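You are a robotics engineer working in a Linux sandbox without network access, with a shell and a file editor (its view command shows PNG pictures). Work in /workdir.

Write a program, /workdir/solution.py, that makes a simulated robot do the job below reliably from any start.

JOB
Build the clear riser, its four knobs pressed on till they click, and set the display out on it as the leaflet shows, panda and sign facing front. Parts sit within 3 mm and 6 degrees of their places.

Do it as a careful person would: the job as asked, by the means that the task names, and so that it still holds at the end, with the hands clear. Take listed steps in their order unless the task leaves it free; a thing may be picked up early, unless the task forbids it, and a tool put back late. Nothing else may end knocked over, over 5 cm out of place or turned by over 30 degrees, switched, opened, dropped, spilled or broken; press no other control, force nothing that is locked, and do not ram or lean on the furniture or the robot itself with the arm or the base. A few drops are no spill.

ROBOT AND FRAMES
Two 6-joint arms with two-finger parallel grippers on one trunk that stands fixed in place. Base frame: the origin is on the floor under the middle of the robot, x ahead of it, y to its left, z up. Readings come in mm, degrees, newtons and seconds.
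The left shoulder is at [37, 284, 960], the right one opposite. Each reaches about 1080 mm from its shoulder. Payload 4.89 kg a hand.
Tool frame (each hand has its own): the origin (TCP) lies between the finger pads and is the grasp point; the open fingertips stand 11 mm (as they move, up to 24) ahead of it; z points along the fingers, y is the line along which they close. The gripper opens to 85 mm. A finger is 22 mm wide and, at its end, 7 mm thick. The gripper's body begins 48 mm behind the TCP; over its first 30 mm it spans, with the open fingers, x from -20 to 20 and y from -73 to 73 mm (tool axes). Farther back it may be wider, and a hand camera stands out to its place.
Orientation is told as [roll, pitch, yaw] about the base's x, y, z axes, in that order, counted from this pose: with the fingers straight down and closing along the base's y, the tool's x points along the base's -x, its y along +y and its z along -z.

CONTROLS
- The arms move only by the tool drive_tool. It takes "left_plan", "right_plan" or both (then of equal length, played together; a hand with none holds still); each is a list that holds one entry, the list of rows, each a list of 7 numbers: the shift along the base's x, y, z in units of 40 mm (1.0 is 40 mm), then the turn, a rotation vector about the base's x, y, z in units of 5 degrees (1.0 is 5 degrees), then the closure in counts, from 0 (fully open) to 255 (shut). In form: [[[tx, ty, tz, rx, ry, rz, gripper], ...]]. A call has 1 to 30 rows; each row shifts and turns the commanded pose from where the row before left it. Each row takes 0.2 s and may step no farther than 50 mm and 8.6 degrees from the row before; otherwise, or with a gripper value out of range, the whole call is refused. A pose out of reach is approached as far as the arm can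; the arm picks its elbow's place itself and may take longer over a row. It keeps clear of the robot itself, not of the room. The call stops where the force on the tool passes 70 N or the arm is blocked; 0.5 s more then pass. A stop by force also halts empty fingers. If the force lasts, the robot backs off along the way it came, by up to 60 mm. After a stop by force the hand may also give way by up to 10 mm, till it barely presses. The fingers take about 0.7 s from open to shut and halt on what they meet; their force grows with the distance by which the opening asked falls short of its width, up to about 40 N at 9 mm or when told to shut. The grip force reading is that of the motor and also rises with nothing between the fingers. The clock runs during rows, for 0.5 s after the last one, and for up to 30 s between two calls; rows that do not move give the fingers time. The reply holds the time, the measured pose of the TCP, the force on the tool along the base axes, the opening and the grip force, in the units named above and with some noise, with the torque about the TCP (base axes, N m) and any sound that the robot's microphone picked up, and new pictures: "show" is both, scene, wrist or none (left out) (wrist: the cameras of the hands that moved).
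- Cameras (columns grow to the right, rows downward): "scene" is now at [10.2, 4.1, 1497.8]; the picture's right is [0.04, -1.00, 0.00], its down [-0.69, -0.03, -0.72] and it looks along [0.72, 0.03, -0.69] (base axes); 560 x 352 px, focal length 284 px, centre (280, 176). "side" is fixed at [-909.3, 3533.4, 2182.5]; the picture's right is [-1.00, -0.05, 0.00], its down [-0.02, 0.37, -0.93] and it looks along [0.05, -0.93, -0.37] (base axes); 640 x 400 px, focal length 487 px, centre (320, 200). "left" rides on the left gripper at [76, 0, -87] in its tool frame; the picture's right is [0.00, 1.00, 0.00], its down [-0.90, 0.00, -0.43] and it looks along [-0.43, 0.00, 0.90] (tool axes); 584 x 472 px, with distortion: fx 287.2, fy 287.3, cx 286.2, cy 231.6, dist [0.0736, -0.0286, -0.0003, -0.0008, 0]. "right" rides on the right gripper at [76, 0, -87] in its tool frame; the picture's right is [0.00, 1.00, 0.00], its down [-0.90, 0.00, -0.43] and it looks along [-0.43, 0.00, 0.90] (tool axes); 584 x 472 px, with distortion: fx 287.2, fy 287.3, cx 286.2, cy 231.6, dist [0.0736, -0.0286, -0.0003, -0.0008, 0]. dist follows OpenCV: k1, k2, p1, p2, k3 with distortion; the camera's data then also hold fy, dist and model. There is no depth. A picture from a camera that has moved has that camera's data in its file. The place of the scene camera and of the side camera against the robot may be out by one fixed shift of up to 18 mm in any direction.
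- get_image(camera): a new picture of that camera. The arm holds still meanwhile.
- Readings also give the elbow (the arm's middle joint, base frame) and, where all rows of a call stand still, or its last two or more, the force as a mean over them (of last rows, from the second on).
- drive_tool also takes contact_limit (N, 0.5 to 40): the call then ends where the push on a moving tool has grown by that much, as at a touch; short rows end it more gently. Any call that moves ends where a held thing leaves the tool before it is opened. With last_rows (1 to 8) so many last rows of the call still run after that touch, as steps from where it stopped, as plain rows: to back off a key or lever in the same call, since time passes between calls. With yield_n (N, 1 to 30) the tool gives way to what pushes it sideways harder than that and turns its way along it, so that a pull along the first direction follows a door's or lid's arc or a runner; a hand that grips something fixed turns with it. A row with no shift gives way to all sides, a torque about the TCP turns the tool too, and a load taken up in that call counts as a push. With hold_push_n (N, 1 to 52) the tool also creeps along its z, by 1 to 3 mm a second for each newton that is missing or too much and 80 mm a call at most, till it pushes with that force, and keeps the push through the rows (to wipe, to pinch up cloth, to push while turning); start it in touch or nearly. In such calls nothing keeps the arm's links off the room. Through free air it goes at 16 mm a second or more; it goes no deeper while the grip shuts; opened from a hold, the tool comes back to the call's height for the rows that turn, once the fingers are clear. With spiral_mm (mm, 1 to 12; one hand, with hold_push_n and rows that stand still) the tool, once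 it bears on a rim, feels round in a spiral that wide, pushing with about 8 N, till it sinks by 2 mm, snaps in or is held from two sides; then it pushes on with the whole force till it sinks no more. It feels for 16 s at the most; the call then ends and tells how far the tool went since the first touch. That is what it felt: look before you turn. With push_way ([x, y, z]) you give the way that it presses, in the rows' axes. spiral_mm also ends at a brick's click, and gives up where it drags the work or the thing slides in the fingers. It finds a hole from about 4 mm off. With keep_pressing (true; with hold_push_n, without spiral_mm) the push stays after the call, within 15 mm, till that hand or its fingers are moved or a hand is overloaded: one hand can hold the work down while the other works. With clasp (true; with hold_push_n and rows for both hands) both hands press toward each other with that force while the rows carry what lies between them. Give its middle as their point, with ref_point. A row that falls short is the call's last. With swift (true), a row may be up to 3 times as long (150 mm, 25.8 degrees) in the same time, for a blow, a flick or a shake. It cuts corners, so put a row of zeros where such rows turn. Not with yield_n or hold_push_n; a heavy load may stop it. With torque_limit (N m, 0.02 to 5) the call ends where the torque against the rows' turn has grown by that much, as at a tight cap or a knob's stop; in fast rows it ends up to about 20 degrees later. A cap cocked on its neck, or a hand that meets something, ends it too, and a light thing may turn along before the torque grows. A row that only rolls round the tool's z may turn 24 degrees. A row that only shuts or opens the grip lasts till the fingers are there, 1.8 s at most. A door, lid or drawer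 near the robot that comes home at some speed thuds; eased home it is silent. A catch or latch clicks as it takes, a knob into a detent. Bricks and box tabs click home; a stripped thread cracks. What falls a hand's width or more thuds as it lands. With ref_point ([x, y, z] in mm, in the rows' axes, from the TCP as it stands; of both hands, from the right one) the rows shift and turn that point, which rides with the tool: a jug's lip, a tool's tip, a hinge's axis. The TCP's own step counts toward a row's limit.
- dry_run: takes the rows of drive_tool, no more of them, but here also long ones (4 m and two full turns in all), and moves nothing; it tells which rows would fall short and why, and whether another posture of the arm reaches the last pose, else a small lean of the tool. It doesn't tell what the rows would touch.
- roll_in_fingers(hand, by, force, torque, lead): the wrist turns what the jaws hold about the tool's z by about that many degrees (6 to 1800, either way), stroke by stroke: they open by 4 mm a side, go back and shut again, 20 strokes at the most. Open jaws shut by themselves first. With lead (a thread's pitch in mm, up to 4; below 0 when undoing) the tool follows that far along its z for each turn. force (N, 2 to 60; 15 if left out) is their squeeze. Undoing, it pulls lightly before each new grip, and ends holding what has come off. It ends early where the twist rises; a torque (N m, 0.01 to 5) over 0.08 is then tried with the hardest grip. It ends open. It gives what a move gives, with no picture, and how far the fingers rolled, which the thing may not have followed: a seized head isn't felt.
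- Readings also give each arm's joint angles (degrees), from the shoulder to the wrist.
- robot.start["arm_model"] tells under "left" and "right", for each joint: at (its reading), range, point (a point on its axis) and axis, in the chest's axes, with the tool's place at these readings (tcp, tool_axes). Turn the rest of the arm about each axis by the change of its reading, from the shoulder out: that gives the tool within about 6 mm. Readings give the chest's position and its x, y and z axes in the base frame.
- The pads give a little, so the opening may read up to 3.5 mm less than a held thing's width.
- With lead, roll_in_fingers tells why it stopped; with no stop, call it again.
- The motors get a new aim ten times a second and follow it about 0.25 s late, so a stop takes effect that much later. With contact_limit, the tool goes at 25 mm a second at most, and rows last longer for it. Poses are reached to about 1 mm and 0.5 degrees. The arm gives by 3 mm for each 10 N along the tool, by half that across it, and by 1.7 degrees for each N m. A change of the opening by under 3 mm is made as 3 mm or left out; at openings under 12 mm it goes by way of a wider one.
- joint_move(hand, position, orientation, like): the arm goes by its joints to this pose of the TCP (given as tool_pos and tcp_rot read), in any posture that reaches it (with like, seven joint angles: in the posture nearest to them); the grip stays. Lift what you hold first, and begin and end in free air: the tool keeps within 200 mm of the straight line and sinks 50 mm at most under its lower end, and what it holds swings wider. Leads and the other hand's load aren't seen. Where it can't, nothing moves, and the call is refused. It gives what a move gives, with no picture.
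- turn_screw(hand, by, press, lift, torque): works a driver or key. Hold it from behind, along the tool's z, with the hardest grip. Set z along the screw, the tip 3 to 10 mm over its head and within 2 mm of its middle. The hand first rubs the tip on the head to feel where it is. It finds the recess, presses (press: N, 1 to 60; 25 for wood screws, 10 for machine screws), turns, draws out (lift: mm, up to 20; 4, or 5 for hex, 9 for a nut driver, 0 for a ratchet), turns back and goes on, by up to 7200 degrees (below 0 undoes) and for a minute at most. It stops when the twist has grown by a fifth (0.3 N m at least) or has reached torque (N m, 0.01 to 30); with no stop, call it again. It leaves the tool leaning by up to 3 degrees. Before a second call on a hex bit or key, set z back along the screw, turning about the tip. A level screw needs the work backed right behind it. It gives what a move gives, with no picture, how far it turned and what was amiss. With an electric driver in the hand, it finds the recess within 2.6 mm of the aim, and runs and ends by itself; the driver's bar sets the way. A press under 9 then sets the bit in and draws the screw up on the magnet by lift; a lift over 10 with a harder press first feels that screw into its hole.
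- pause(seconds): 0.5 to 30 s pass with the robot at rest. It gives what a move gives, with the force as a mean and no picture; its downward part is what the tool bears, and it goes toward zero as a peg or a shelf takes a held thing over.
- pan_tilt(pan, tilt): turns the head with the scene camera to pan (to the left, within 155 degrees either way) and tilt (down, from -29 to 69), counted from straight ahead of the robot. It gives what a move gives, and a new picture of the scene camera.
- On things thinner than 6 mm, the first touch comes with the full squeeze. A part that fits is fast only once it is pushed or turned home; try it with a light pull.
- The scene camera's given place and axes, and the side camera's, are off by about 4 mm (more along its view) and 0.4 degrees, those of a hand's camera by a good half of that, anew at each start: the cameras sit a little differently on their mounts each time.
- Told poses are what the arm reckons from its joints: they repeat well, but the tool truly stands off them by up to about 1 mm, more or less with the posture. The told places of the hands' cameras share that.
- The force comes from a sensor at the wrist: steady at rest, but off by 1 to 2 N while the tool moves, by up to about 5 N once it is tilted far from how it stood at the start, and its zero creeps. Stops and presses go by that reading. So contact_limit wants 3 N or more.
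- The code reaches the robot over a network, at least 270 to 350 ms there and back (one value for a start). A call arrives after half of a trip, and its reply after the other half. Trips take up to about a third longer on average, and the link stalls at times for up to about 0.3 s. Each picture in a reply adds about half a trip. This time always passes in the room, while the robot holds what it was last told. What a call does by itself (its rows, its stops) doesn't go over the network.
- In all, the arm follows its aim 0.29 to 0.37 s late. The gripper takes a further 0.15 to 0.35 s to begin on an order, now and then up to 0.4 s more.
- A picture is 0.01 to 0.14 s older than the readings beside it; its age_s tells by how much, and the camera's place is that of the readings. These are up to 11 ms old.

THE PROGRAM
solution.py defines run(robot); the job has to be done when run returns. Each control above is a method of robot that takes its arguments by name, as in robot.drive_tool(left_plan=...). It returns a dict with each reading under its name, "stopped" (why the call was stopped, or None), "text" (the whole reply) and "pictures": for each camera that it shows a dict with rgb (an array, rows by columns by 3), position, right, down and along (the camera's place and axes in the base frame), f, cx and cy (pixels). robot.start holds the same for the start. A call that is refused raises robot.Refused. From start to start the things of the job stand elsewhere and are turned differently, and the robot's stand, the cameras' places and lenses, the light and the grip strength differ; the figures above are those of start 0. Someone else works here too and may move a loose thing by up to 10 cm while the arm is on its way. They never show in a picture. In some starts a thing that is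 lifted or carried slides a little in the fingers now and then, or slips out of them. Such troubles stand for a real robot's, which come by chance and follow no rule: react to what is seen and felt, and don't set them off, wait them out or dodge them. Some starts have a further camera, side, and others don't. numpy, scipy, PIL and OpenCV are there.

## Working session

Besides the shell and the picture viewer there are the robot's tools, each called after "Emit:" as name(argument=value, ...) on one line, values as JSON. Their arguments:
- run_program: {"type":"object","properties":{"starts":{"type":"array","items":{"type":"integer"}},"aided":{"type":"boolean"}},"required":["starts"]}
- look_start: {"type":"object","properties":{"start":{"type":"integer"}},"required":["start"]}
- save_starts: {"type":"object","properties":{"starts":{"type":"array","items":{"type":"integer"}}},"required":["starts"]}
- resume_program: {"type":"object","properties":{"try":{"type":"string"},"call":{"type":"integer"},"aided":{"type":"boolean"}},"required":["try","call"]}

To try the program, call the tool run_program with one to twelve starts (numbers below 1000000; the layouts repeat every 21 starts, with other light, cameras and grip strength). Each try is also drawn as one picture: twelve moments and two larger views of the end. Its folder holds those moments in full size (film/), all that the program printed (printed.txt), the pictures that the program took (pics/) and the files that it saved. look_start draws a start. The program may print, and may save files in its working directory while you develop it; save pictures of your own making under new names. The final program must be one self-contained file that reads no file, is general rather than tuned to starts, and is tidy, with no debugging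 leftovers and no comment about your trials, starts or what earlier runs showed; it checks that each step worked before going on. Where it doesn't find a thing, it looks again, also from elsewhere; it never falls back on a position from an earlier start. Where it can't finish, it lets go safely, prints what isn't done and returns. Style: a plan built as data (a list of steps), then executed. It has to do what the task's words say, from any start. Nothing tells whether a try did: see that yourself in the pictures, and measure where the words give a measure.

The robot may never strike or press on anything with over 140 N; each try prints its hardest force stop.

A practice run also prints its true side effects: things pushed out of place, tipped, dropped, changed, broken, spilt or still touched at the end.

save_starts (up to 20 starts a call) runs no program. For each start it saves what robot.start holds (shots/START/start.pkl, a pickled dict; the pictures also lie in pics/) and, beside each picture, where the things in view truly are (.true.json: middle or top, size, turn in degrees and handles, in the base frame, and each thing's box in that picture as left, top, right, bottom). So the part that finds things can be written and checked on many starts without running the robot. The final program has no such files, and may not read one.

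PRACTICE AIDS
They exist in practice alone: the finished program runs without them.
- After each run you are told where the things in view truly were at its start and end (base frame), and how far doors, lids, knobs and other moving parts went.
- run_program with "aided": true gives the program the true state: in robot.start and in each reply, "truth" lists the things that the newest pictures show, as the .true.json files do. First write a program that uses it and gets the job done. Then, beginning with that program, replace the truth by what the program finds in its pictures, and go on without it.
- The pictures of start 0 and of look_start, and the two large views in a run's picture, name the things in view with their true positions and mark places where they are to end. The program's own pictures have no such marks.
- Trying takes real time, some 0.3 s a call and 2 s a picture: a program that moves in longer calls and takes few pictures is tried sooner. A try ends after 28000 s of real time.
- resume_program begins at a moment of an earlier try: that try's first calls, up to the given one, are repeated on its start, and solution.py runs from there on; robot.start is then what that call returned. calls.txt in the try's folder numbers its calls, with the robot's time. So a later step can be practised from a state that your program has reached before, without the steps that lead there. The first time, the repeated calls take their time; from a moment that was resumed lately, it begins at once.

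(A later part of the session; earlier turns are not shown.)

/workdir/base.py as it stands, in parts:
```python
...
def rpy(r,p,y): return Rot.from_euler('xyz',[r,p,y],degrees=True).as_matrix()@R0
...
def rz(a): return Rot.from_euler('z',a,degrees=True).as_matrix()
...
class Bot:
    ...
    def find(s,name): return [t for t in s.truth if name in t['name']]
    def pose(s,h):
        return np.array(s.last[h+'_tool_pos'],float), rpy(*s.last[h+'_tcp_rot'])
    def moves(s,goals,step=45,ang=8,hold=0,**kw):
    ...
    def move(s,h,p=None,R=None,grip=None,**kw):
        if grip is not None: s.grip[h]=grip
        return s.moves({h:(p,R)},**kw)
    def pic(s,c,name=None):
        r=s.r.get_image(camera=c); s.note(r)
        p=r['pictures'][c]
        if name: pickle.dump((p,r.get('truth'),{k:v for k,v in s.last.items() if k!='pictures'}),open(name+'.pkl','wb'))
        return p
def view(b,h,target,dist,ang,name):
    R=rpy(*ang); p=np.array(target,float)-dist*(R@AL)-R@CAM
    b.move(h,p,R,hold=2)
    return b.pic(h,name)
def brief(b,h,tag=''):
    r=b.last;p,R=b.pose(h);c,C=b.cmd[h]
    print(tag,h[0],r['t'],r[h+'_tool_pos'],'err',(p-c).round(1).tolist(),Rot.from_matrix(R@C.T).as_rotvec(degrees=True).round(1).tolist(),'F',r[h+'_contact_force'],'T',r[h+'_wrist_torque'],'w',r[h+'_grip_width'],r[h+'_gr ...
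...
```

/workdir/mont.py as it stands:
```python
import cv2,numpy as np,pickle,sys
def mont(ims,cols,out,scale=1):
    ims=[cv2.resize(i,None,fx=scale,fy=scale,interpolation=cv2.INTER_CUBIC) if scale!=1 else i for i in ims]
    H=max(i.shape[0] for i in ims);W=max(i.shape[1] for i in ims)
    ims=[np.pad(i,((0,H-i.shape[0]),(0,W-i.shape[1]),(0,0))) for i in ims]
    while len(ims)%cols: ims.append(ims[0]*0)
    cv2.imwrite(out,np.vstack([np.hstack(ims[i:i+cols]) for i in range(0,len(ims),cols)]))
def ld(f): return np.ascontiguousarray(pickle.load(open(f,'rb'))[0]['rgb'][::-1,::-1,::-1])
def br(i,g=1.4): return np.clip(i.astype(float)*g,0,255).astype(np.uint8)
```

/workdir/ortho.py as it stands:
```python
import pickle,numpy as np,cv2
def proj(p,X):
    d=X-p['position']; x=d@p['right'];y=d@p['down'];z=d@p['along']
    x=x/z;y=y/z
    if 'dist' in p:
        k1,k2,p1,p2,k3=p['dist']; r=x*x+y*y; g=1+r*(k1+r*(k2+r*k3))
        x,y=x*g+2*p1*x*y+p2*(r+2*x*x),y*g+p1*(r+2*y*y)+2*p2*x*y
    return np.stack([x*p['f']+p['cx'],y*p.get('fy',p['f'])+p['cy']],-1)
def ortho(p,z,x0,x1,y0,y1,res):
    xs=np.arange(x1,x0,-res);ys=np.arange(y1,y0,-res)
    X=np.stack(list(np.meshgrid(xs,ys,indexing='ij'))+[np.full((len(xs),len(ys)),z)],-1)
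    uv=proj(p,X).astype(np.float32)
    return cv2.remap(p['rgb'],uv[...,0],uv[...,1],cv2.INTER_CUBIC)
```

View /workdir/v/a.png

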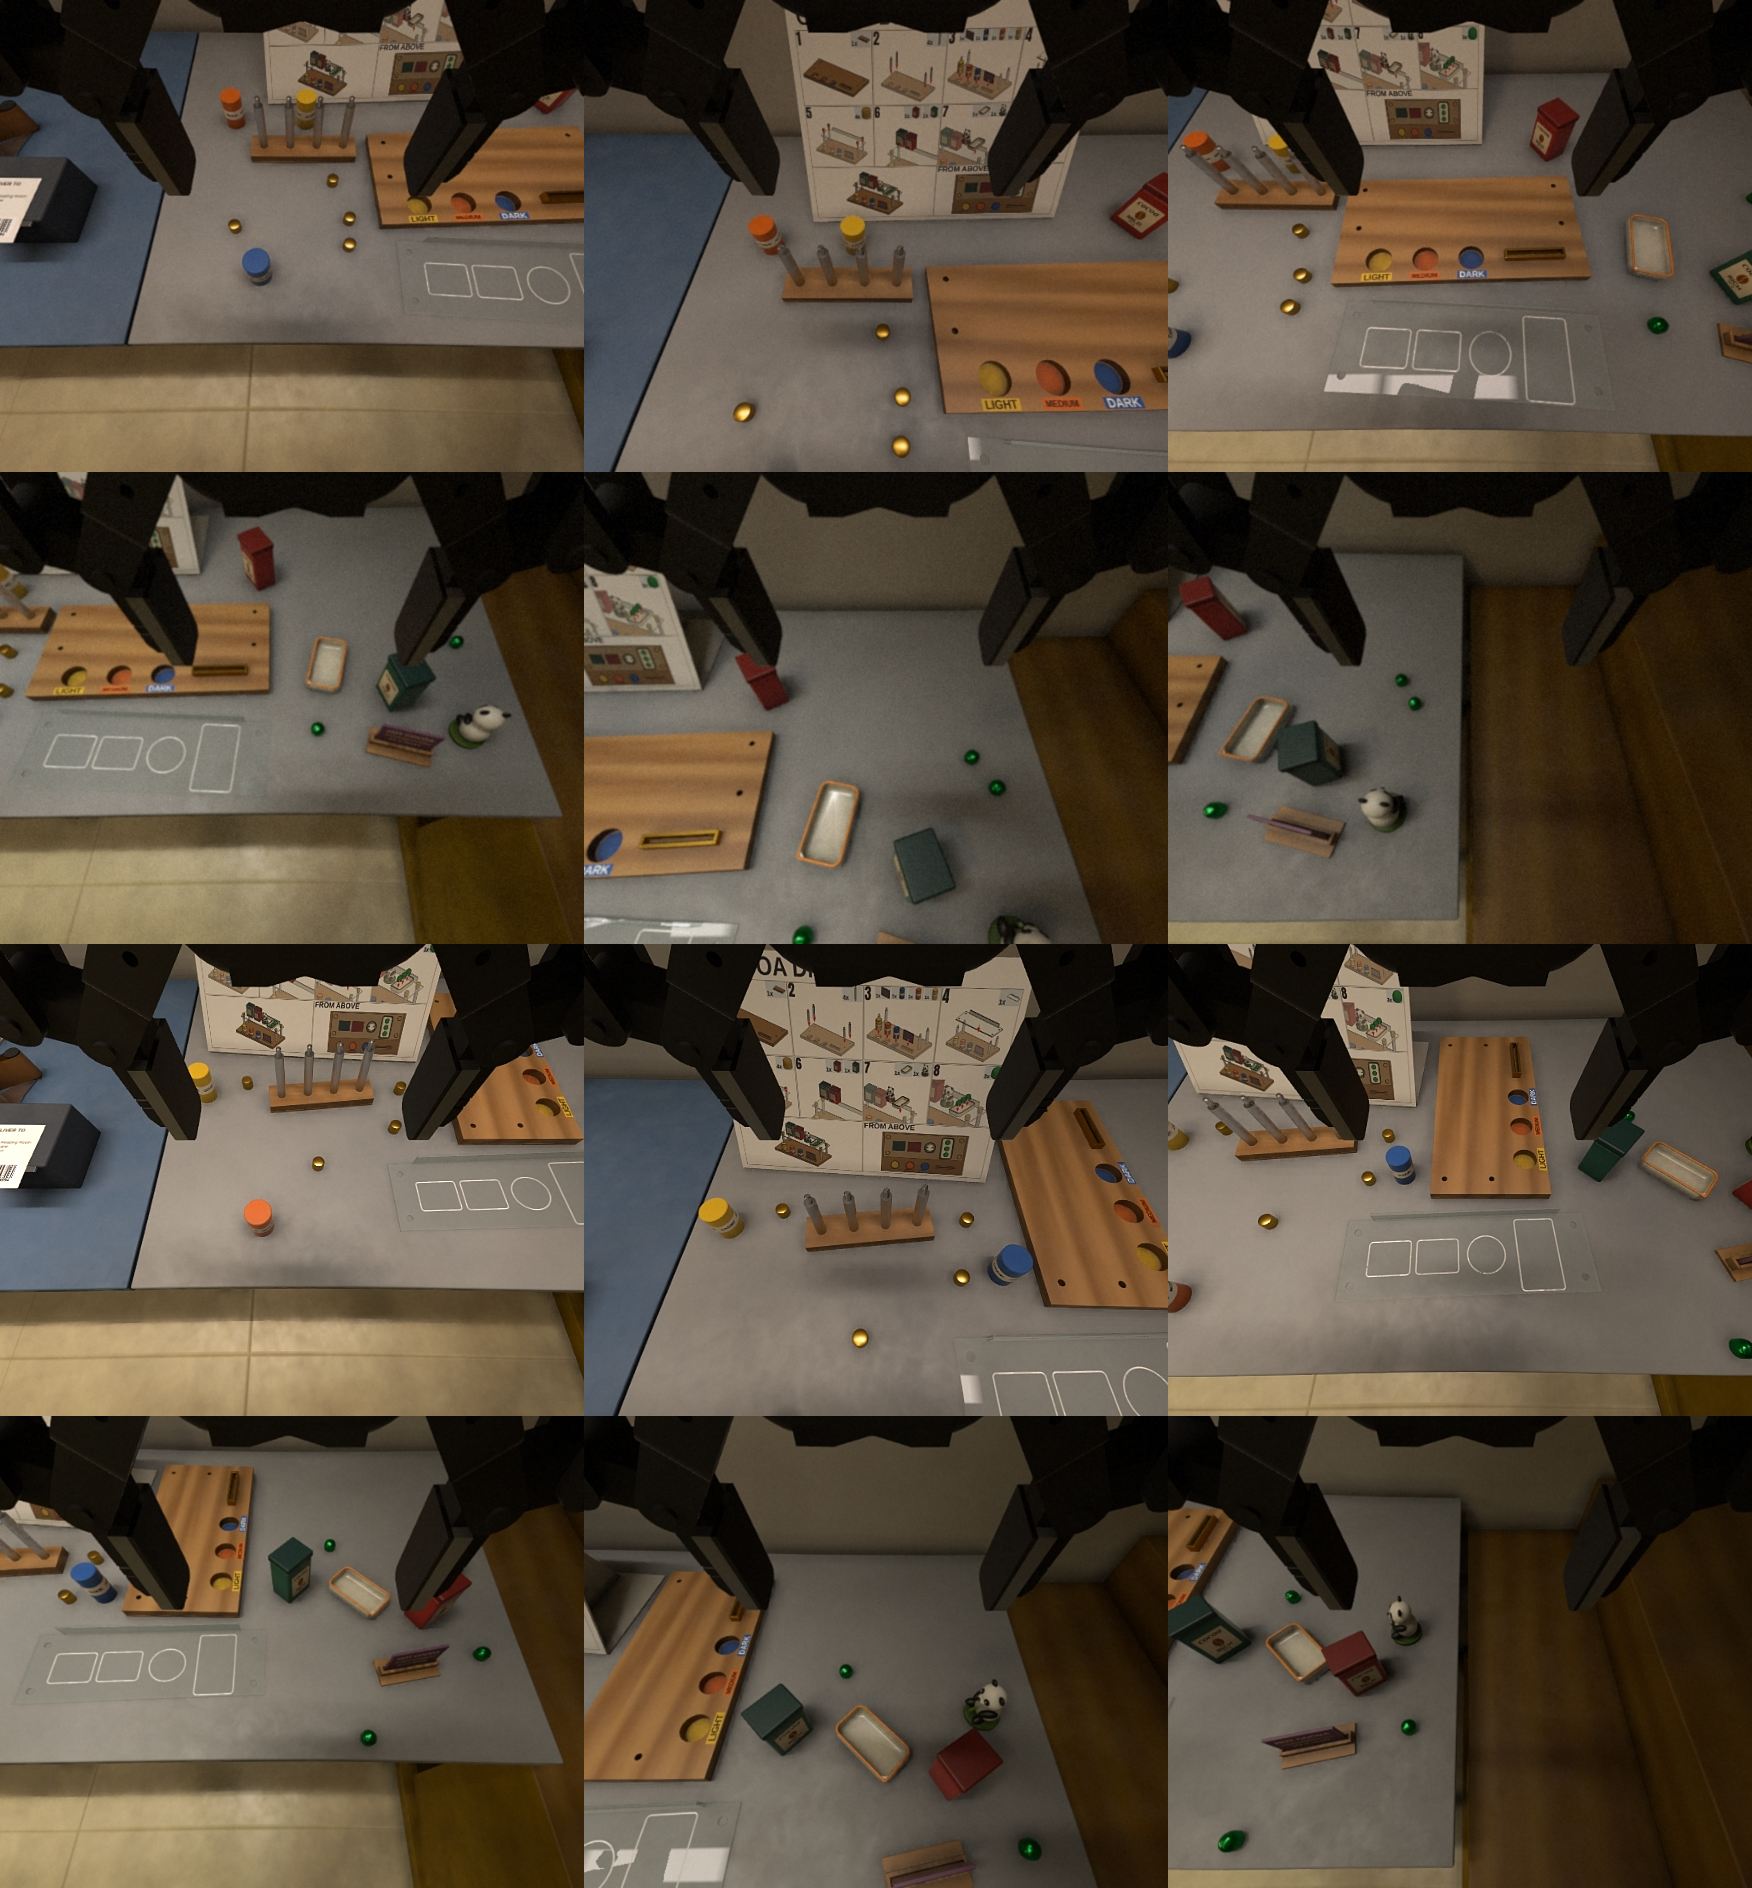

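```bash
cd /workdir; python -c "
from ortho import *
from mont import *
ims=[]
for n in ('left0','right3'):
    p=pickle.load(open(f'runs/004_start0/cal_{n}.pkl','rb'))[0]
    a=np.radians(97);u,v=np.meshgrid(np.arange(-200,200,.25),np.arange(75,-75,-.25))
    X=np.stack([688+u*np.cos(a)-v*np.sin(a),64+u*np.sin(a)+v*np.cos(a),u*0+745],-1)
    uv=(proj(p,X)-.5).astype(np.float32)
    i=cv2.remap(p['rgb'],uv[...,0],uv[...,1],cv2.INTER_CUBIC)[...,::-1]
    i=np.clip((i.astype(float)-np.median(i,(0,1)))*3+128,0,255).astype(np.uint8).copy()
    for k in range(0,1600,40): i[:8 if k%200 else 20,k]=(0,0,255)
    for k in range(20,600,40): i[k,:8 if (k-300)%200 else 20]=(0,0,255)
    ims.append(i)
mont(ims,1,'v/a.png')
"
```

```text
(no output)
```

View /workdir/v/a.png

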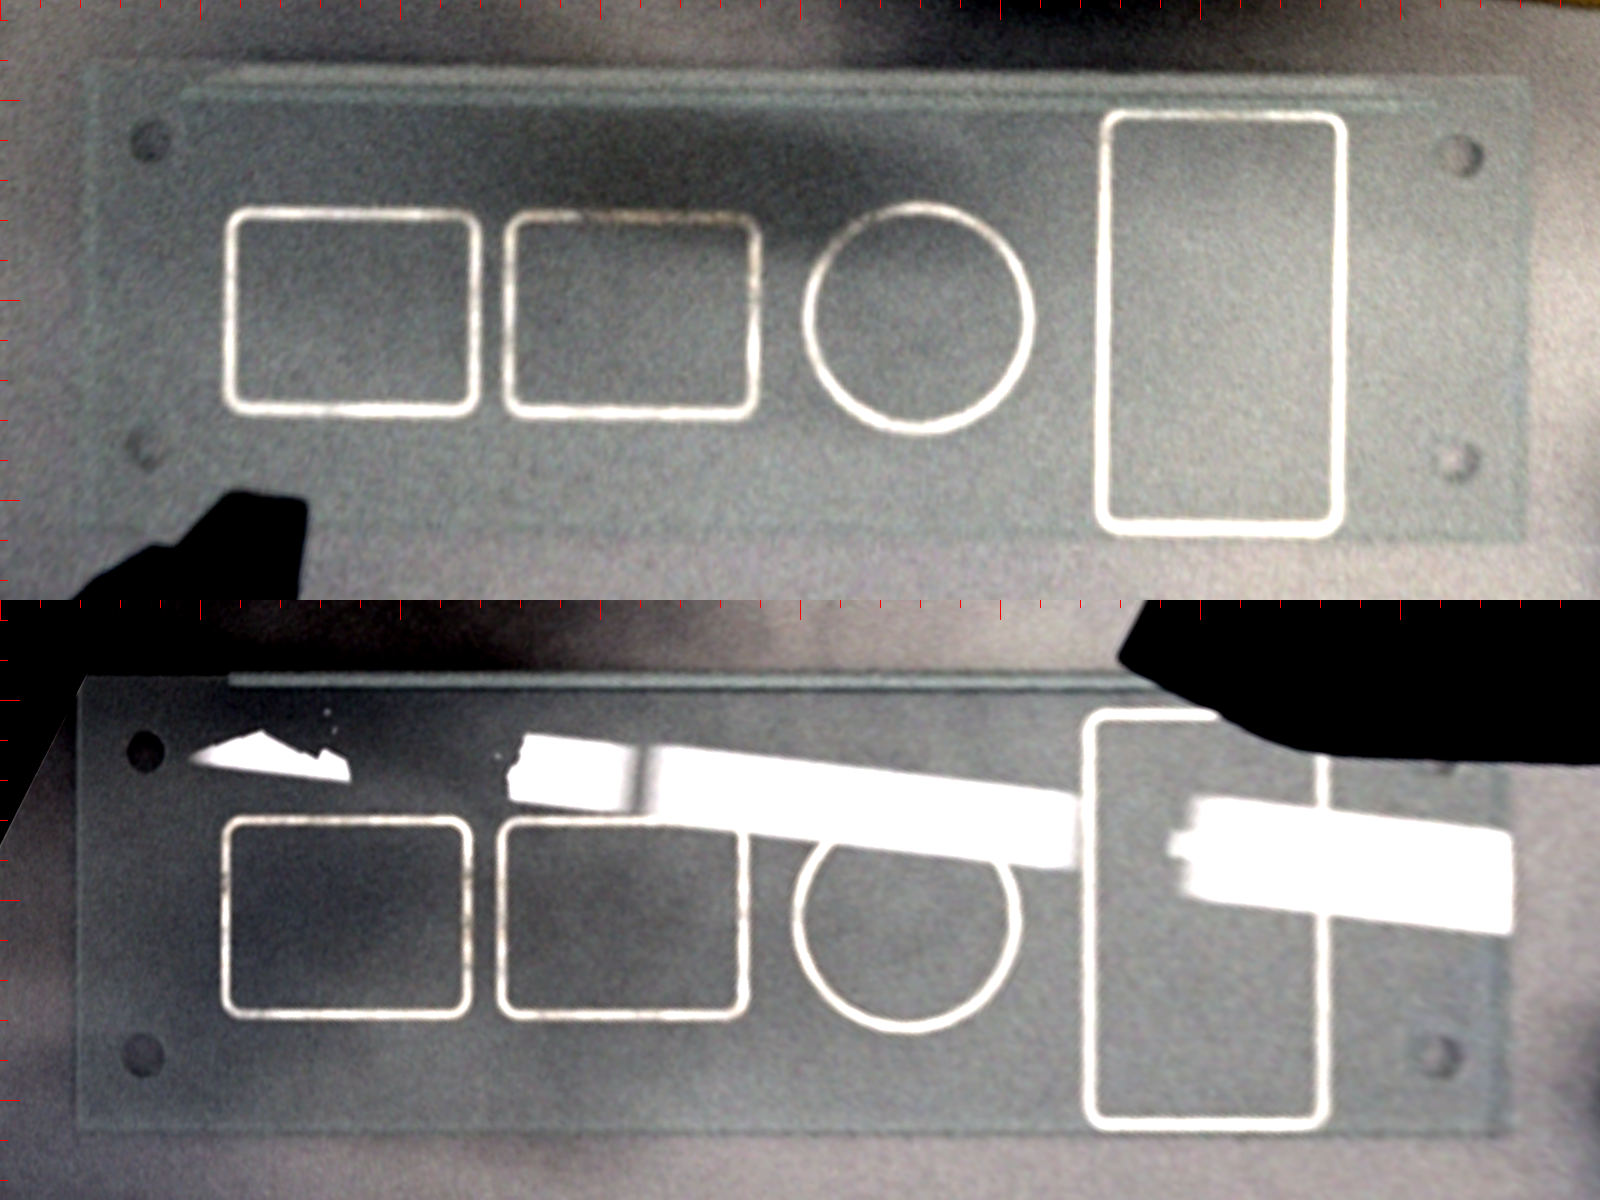

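```bash
cd /workdir; cat > meas.py <<'E'
import numpy as np,cv2,pickle
from scipy.spatial.transform import Rotation as Rot
from scipy.optimize import least_squares
from base import rpy,rz
class V:
    def __init__(s,f,hand,cal=None):
        p,s.truth,s.r=pickle.load(open(f,'rb')); s.p=p; s.hand=hand; s.name=f
        s.img=cv2.GaussianBlur(p['rgb'].astype(np.float32),(0,0),.7)
        s.P0=np.array(p['position']); M=np.array([p['right'],p['down'],p['along']]); u,_,w=np.linalg.svd(M); s.M0=u@w
        s.set(np.zeros(6) if cal is None else cal)
    def set(s,c):
        s.P=s.P0+s.M0.T@c[:3]; s.M=Rot.from_rotvec(np.radians(c[3:6])).as_matrix()@s.M0; s.c=c
    def proj(s,X):
        p=s.p;d=(X-s.P)@s.M.T; x=d[...,0]/d[...,2];y=d[...,1]/d[...,2]
        k1,k2,p1,p2,k3=p['dist']; r=x*x+y*y; g=1+r*(k1+r*(k2+r*k3))
        x,y=x*g+2*p1*x*y+p2*(r+2*x*x),y*g+p1*(r+2*y*y)+2*p2*x*y
        k=1+(s.c[6]/100 if len(s.c)>6 else 0)
        return np.stack([x*p['f']*k+p['cx']-.5,y*p['fy']*k+p['cy']-.5],-1)
    def samp(s,uv):
        uv=uv.astype(np.float32); return cv2.remap(s.img,uv[...,0],uv[...,1],cv2.INTER_CUBIC)
    def ortho(s,O,A,B,ra,rb,res):
        u,v=np.meshgrid(np.arange(ra[0],ra[1],res),np.arange(rb[1],rb[0],-res))
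        X=np.array(O)+u[...,None]*np.array(A)+v[...,None]*np.array(B)
        return np.clip(s.samp(s.proj(X)),0,255)[...,::-1].astype(np.uint8).copy()
def rrect(cx,cy,a,b,r,z,n=10,m=3):
    o=[]
    for k,(sx,sy) in enumerate([(1,1),(-1,1),(-1,-1),(1,-1)]):
        t=np.radians(90*k+np.linspace(0,90,m+2))
        o.append(np.stack([cx+sx*(a-r)+r*np.cos(t),cy+sy*(b-r)+r*np.sin(t)],-1))
    out=[]
    for k in range(4):
        out.append(o[k]); out.append(np.linspace(o[k][-1],o[(k+1)%4][0],n+2)[1:-1])
    out=np.vstack(out); return np.c_[out,np.full(len(out),z)]
def circ(cx,cy,r,z,n=32):
    t=np.linspace(0,2*np.pi,n,endpoint=False); return np.stack([cx+r*np.cos(t),cy+r*np.sin(t),t*0+z],-1)
def search(v,curves,w,ridge,thr=3):
    uv=[v.proj(c) for c in curves]
    t=np.vstack([np.roll(u,-1,0)-np.roll(u,1,0) for u in uv]); uv=np.vstack(uv)
    n=np.stack([t[:,1],-t[:,0]],-1); n/=np.linalg.norm(n,axis=1)[:,None]+1e-9
    o=np.arange(-w-3,w+3.01,.25); S=v.samp(uv[:,None]+o[None,:,None]*n[:,None])
    if ridge:
        g=S.mean(-1); R=np.minimum(g[:,12:-12]-g[:,:-24],g[:,12:-12]-g[:,24:]); R2=2*g[:,12:-12]-g[:,4:-20]-g[:,20:-4]
    else:
        R=R2=np.linalg.norm(S[:,15:-9]-S[:,9:-15],axis=-1)
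    k=np.clip(R.argmax(1),2,R.shape[1]-3); i=np.arange(len(k))
    for _ in range(3):
        k=np.clip(k+np.stack([R2[i,k-1],R2[i,k],R2[i,k+1]]).argmax(0)-1,2,R.shape[1]-3)
    a,b,c=R2[i,k-2],R2[i,k],R2[i,k+2]
    d=o[12:-12][k]+np.clip(.25*(a-c)/np.minimum(a-2*b+c,-1e-6),-.3,.3)
    ok=(R[i,k]>thr)&(abs(d)<w-.6)&(uv[:,0]>6)&(uv[:,0]<577)&(uv[:,1]>6)&(uv[:,1]<465)
    ok&=~((uv[:,1]>265)&(S.max(-1).min(1)<32))
    return uv+d[:,None]*n,n,ok
def fit(views,curves,x,ridge,ws=(8,5,3,2),pre=None,prior=None,thr=5):
    for w in ws:
        if pre: pre(x)
        obs=[search(v,curves(x,v),w,ridge,thr) for v in views]
        def res(x,each=False):
            if pre: pre(x)
            r=[((v.proj(np.vstack(curves(x,v)))-q)*n).sum(1)[ok] for v,(q,n,ok) in zip(views,obs)]
            return r if each else np.concatenate(r+([prior(x)] if prior else []))
        x=least_squares(res,x,loss='cauchy',f_scale=w/6,max_nfev=25,diff_step=None,x_scale=1.).x
    return x,res(x,True)
def place(X,x,y,yaw,z=0): return X@rz(yaw).T+[x,y,z]
E
cat > m1.py <<'E'
from meas import *
np.set_printoptions(precision=2,suppress=True,linewidth=150)
vs=[V(f'runs/004_start0/cal_{h}{i}.pkl',h) for h in('left','right') for i in range(11)]
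def curves(x,v):
    g=x[18:]
    cs=[rrect(-112,-2.5,g[0],g[1],4,0),rrect(g[2],-2.5,g[0],g[1],4,0),circ(g[3],g[4],g[5],0),rrect(g[6],g[7],g[8],g[9],4,0)]
    return [place(c,*x[:4]) for c in cs]
def pre(x):
    for v in vs: v.set(x[4:11] if v.hand=='left' else x[11:18])
for free in (0,1):
    x0=np.r_[688,64,97,745,np.zeros(14),30.5,24.5,-42,29,-2.5,27.5,104.5,-4,29.5,51.5]
    x,r=fit(vs,curves,x0,True,pre=pre,prior=lambda x:x[[10,17]]*(0 if free else 100))
    print(x[:4],x[4:11],x[11:18],x[18:],sep='\n')
    print([(len(a),round(float(np.median(abs(a))),2)) for a in r])
    if not free: pickle.dump({'left':x[4:10],'right':x[11:17]},open('cal0.pkl','wb'))
    pre(x)
    for v in vs:
        y,_=fit([v],lambda y,v:curves(np.r_[y,x[4:]],v),x[:4].copy(),True,ws=(3,2)); print(y-x[:4],end=' ')
    print()
E
time python m1.py
```

```text
[687.68  64.04  96.6  744.47]
[-1.36 -1.94  1.09  0.02 -0.15  0.23 -0.  ]
[ 1.52  2.11  1.37 -0.42 -0.28 -0.4  -0.76]
[ 30.28  24.27 -42.65  28.7   -2.54  27.34 104.04  -2.51  29.3   51.34]
[(211, 0.12), (212, 0.13), (198, 0.17), (179, 0.28), (194, 0.34), (212, 0.15), (211, 0.24), (201, 0.28), (211, 0.18), (211, 0.2), (204, 0.12), (212, 0.1), (212, 0.1), (206, 0.43), (186, 0.26), (187, 0.28), (212, 0.1), (210, 0.13), (199, 0.33), (212, 0.09), (207, 0.43), (207, 0.37)]
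[-0.    0.05  0.01  0.04] [ 0.17 -0.14  0.05 -0.6 ] [-0.22 -0.01 -0.    0.31] [-0.27  0.26  0.01  0.1 ] [-0.19  0.38  0.05  0.27] [ 0.01  0.22  0.03 -0.06] [-0.26  0.17  0.01 -0.08] [-0.13  0.47 -0.    0.15] [ 0.47  0.11  0.03 -0.15] [-0.05  0.39  0.01 -0.16] [-0.03 -0.13  0.03  0.08] [ 0.07 -0.11 -0.02 -0.08] [-0.08  0.12  0.05  0.32] [ 0.54 -0.18  0.01 -0.3 ] [-0.05 -0.25  0.08 -0.37] [ 0.06 -0.29 -0.12 -0.55] [-0.16 -0.11  0.04  0.26] [ 0.21 -0.06  0.02 -0.06] [ 0.36 -0.3  -0.08  0.1 ] [-0.15 -0.03 -0.03  0.19] [-0.39 -0.5   0.07 -0.13] [ 0.55  0.27 -0.04  0.09] 
[687.68  63.9   96.61 744.49]
[-1.35 -1.93  1.1   0.02 -0.15  0.24 -0.15]
[ 1.53  2.12  1.3  -0.43 -0.28 -0.38 -0.88]
[ 30.33  24.3  -42.55  28.9   -2.54  27.38 104.33  -2.52  29.32  51.41]
[(211, 0.12), (212, 0.13), (198, 0.16), (179, 0.28), (194, 0.34), (212, 0.15), (211, 0.24), (201, 0.27), (211, 0.17), (211, 0.2), (205, 0.12), (212, 0.1), (212, 0.11), (206, 0.44), (186, 0.24), (187, 0.27), (212, 0.1), (210, 0.13), (199, 0.33), (212, 0.09), (207, 0.43), (207, 0.38)]
[-0.    0.06  0.01  0.03] [ 0.15 -0.14  0.05 -0.58] [-0.22 -0.   -0.    0.32] [-0.26  0.29  0.    0.08] [-0.19  0.4   0.05  0.26] [ 0.01  0.22  0.03 -0.05] [-0.25  0.15  0.   -0.11] [-0.13  0.48 -0.    0.16] [ 0.47  0.11  0.03 -0.15] [-0.05  0.4   0.02 -0.17] [-0.02 -0.14  0.02  0.06] [ 0.07 -0.11 -0.02 -0.07] [-0.08  0.12  0.05  0.32] [ 0.54 -0.18  0.01 -0.29] [-0.05 -0.23  0.08 -0.38] [ 0.05 -0.28 -0.11 -0.55] [-0.16 -0.11  0.04  0.27] [ 0.21 -0.06  0.02 -0.05] [ 0.37 -0.29 -0.08  0.11] [-0.16 -0.04 -0.02  0.2 ] [-0.39 -0.49  0.07 -0.14] [ 0.55  0.28 -0.04  0.09] 
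real	0m15.356s
user	0m20.246s
sys	0m0.113s
```

```bash
cd /workdir
cat > m2.py <<'E'
from meas import *
from mont import *
np.set_printoptions(precision=2,suppress=True,linewidth=150)
cal={'left':np.array([-1.35,-1.93,1.1,.02,-.15,.24,-.15]),'right':np.array([1.53,2.12,1.3,-.43,-.28,-.38,-.88])}
pickle.dump(cal,open('cal0.pkl','wb'))
vs=[V(f'runs/004_start0/cal_{h}{i}.pkl',h,cal[h]) for h in cal for i in range(11)]
# deck: mean of rectified views
A=rz(96.61)[:,0];B=rz(96.61)[:,1]
o=np.median([v.ortho((687.68,63.9,744.5),A,B,(-200,200),(-75,75),.25).astype(float) for v in vs],0)
d=np.clip((o-np.median(o,(0,1)))*5+128,0,255).astype(np.uint8)
cv2.imwrite('v/a.png',d)
g=o.mean(-1)
for sx in(-1,1):
    for sy in(-1,1):
        best=None
        ii,jj=np.indices(g.shape);U=jj*.25-200;W=75-ii*.25
        m=(abs(U-sx*164)<9)&(abs(W-sy*38)<10);U=U[m];W=W[m];G=g[m]
        f=lambda p:p[3]+p[4]/(1+np.exp((np.hypot(U-p[0],W-p[1])-p[2])/.5))+p[5]*(U-p[0])+p[6]*(W-p[1])-G
        print(least_squares(f,[sx*164,sy*38-1,4.6,G.mean(),-5,0,0]).x[:3])
pv=[V(f'runs/003_start0/{n}.pkl','left',cal['left']) for n in('p0','p1','p2','p3','p4','p5','p7')]+[V('runs/003_start0/q4.pkl','right',cal['right'])]+[v for v in vs if v.name[-5] in'13467']
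def curves(x,v):
    g=x[4:]
    cs=[rrect(0,0,190,95,.5,0,20,0)]+[circ(a*g[0],b,g[3],0,16) for a in(-1,1) for b in g[1:3]]+[circ(a,g[7],g[8],0) for a in g[4:7]]
    cs=[place(c,*x[:4]) for c in cs]
    return cs
x,r=fit(pv,curves,np.array([903,40,-91,761,164,74,-2.5,4,-126,-56,14,-60,19.5]),False,ws=(4,3,2,1.5),thr=12)
print(x);print([(len(a),round(float(np.median(abs(a))),2)) for a in r])
A=rz(x[2])[:,0];B=rz(x[2])[:,1]
ims=[]
for v in (pv[4],pv[5],pv[7]):
  for z in (x[3],772):
    i=br(v.ortho((x[0],x[1],z),A,B,(50,180),(-80,-40),1/6),1.5)
    for k in range(0,780,60): i[:10,k]=(0,255,0)
    for k in range(0,240,30): i[k,:10]=(0,255,0)
    ims.append(i)
mont(ims,2,'v/b.png')
E
python m2.py
```

```text
[-163.18  -37.47    5.63]
[-163.03   39.03    5.41]
[165.68 -38.18   4.72]
[165.38  38.76   4.88]
[ 901.78   39.67  -90.91  760.04  163.01   73.27   -2.79    3.88 -125.4   -55.4    14.89  -60.03   19.33]
[(56, 0.26), (44, 0.16), (33, 0.41), (116, 0.24), (198, 0.18), (87, 0.28), (135, 0.18), (40, 0.54), (187, 0.22), (116, 0.21), (63, 0.51), (117, 0.44), (30, 0.55), (196, 0.21), (72, 0.51), (39, 0.56), (84, 0.55), (36, 0.55)]
```

View /workdir/v/a.png

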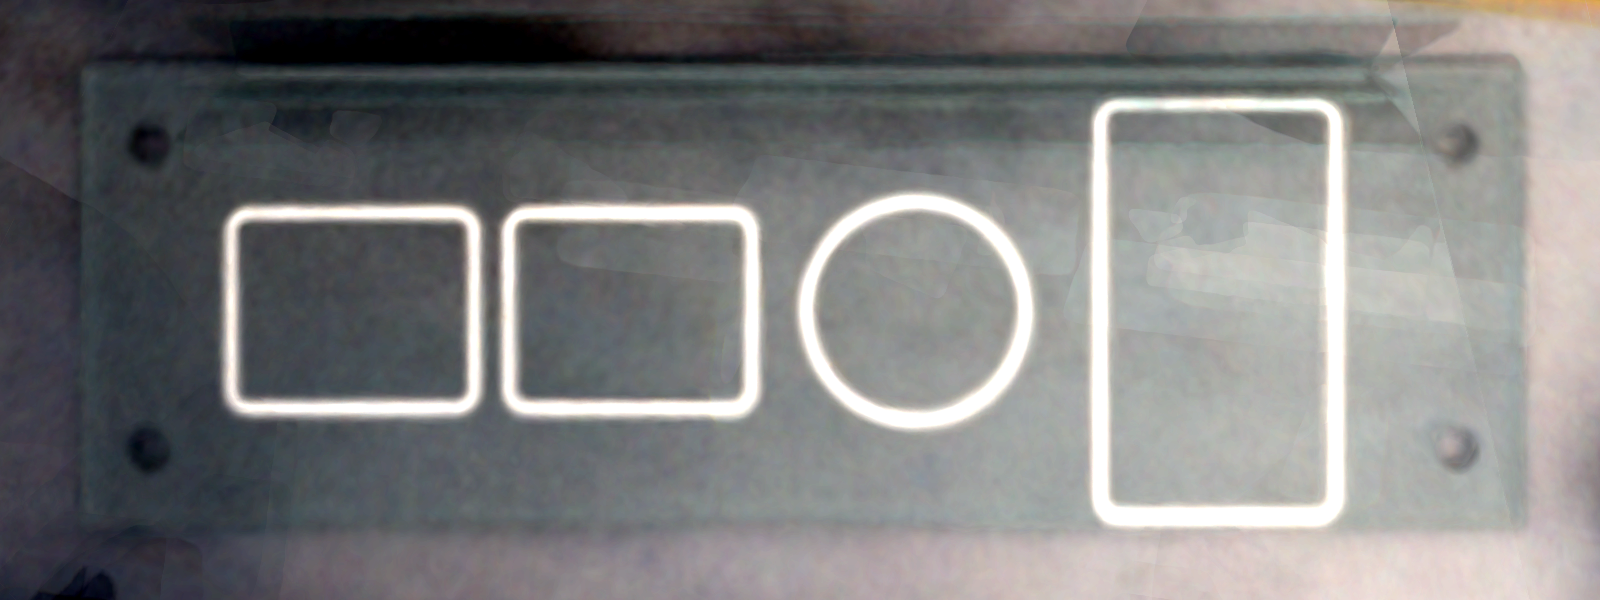

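View /workdir/v/b.png

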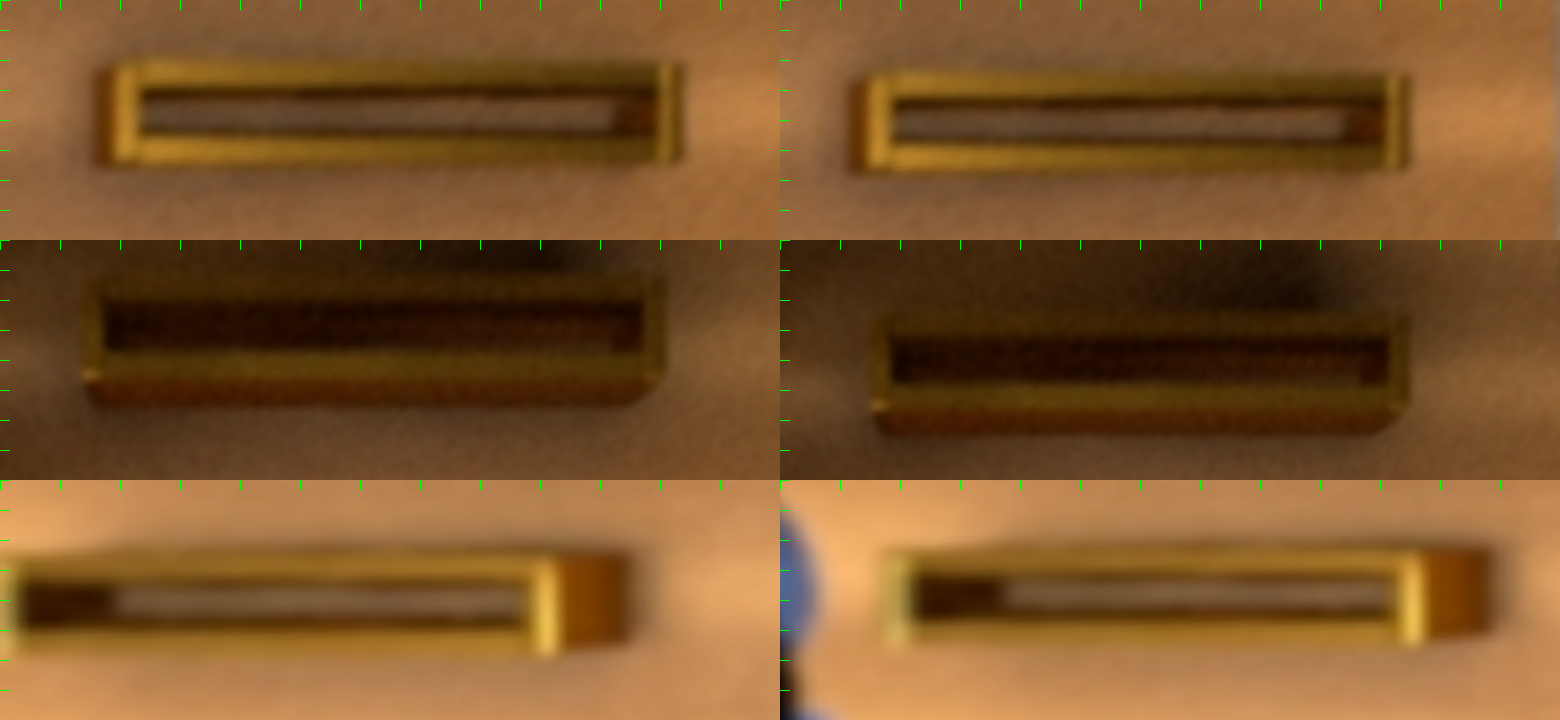

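```bash
cd /workdir
cat > e1.py <<'E'
import json
def shapes(b):
    b.move('left',[500,450,1050],rpy(0,0,0))
    h='right';n=0
    def orbit(h,name,T,angs,d):
        for i,a in enumerate(angs):
            b.move(h,b.cmd[h][0]*[1,1,0]+[0,0,max(b.cmd[h][0][2],900)])
            view(b,h,T,d,a,f'{name}{i}')
    orbit(h,'panda',(854,-469,790),[(0,0,y) for y in(-150,-100,-50,0,50,100,150)],215)
    orbit(h,'pandal',(854,-469,800),[(0,-25,y) for y in(150,110,60,0,-60,-120,-150)],215)
    orbit(h,'sign',(791,-346,775),[(0,-30,-26),(0,-25,64),(0,0,64),(0,-25,-116),(0,0,-26)],230)
    orbit(h,'truf',(660,-376,750),[(0,-35,-90),(0,-35,0),(0,0,0)],200)
    orbit(h,'dish',(653,-201,750),[(0,-35,0),(0,-30,90),(0,0,90),(0,10,0)],230)
    orbit(h,'tub',(789,-239,790),[(0,-30,-14),(0,0,-14),(0,-20,76),(0,0,40)],240)
    b.move(h,[600,-200,1000],rpy(0,0,0))
    b.move('left',[900,400,950],rpy(0,0,0))
    h='left'
    orbit(h,'rack',(957,382,790),[(0,-30,0),(0,0,0),(0,-20,-60)],240)
    R=rpy(0,-15,0)
    b.move(h,[956,454,920],R,grip=150); b.move(h,[954,454,838],R,hold=1); b.pic(h,'postg0')
    b.move(h,grip=255); brief(b,h,'post'); b.pic(h,'postg1')
    b.move(h,[954,454,850],R,step=4,hold=2); brief(b,h,'pull'); b.move(h,[954,454,960],R)
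    b.move(h,[700,120,1000],R,hold=2); brief(b,h,'held'); b.pic(h,'postg2')
    for i,(z,a) in enumerate([(950,(0,-60,90)),(990,(0,-60,90))]):
        view(b,'right',(702,120,z),215,a,f'posth{i}')
    b.move('right',[600,-300,1000],rpy(0,0,0))
    P=lambda u,v,z: np.array([902,39.8,0])+rz(-90.9)@[u,v,z]
    c=P(-163,-2.5,0)+[-2,0,0]
    b.move(h,c+[0,0,900],R); b.move(h,c+[0,0,860],R,hold=2); b.pic(h,'posti0'); brief(b,h,'above')
    b.move(h,c+[0,0,830],R,step=3,contact_limit=6); brief(b,h,'in'); b.pic(h,'posti1')
    r=b.r.drive_tool(left_plan=[[[0]*6+[255]]*5],hold_push_n=15,spiral_mm=3,push_way=[0,0,-1]); b.last=r; brief(b,h,'spiral'); print(r['text'][:300],r['stopped'])
    b.cmd[h]=b.pose(h); b.move(h,grip=150); b.move(h,b.cmd[h][0]+[0,0,70]); b.pic(h,'posti2'); print(b.find('post'))
    orbit(h,'knob',(862,350,748),[(0,-30,-70),(0,0,-70)],230)
def slips(b):
    b.moves({'left':([560,450,1000],rpy(0,0,0)),'right':([560,-450,1000],rpy(0,0,0))})
    log=open('log.txt','w')
    def L(*a): print(*a,file=log,flush=True)
    b.pic('scene'); L('T0',[(t['name'].split()[-1],t['centre'],t['yaw']) for t in b.truth])
    for k in range(16):
        name,h,z,w=[('tin','left',790,37),('tub','right',818,46),('tin','left',790,37),('truffle','right',766,22)][k%4]
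        s=1 if h=='left' else -1
        b.pic('scene')
        c=[t for t in b.find(name) if np.hypot(t['centre'][0]-60,t['centre'][1]-420*s)<890 and t['tilt']<5]
        if not c: continue
        t=c[(k//4)%len(c)]; p=np.array(t['centre'])
        oth=[np.array(o['centre'][:2]) for o in b.truth if o is not t]
        ys=[(t['yaw']+90)%180-90] if name=='tub' else range(-90,90,15)
        y=max(ys,key=lambda y:min(np.linalg.norm(p[:2]+e*45*rz(y)[:2,1]-o) for o in oth for e in(-1,1)))
        R=rpy(0,0,y); g=int((85.3-w-16)/.335)
        b.move(h,[p[0],p[1],930],R,grip=g); b.move(h,[p[0],p[1],z+50],R); b.pic(h,f'k{k}a')
        near=lambda q:min(b.find(name),key=lambda o:np.linalg.norm(np.array(o['centre'])-q),default=None)
        o=near(p); L(k,name,'plan',t['centre'],'now',o and o['centre'])
        if o is None or np.linalg.norm(np.array(o['centre'])-p)>4:
            b.move(h,[p[0],p[1],960]); b.move(h,[560,450*s,1000],rpy(0,0,0)); continue
        b.move(h,[p[0],p[1],z],R,contact_limit=8)
        if b.last['stopped']: L('  bump',b.last[h+'_tool_pos'])
        b.move(h,grip=255 if name!='truffle' or k>12 else int((85.3-w+2)/.335))
        def rel(tag):
            b.pic(h,f'k{k}{tag}'); q,_=b.pose(h); o=near(q); r=b.last
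            L('  ',tag,r['t'],o and ((np.array(o['centre'])-q).round(0).tolist(),o['yaw'],o['tilt']),'w',r[h+'_grip_width'],r[h+'_grasp_force'],r['stopped'],r.get('sound',''))
        rel('b')
        b.move(h,[p[0],p[1],z+125],R); 
        if b.last['stopped']: L(b.last['text'][:200])
        rel('c')
        b.move(h,[680,100*s,z+125],R)
        if b.last['stopped']: L(b.last['text'][:200])
        b.move(h,[p[0],p[1],z+125],R)
        if b.last['stopped']: L(b.last['text'][:200])
        rel('d')
        b.move(h,[p[0],p[1],z+15],R); b.move(h,[p[0],p[1],z-5],R,contact_limit=4,step=3); L('   down',b.last[h+'_tool_pos'][2]-z)
        b.move(h,grip=g); b.move(h,[p[0],p[1],950],R); b.move(h,[560,450*s,1000],rpy(0,0,0))
    b.pic('scene'); L('T1',[(t['name'].split()[-1],t['centre'],t['yaw']) for t in b.truth])
def run(robot):
    b=Bot(robot)
    if b.find('plinth')[0]['centre'][:2]==[903,40]: shapes(b)
    else: slips(b)
E
cat base.py e1.py > solution.py
```

```text
(no output)
```

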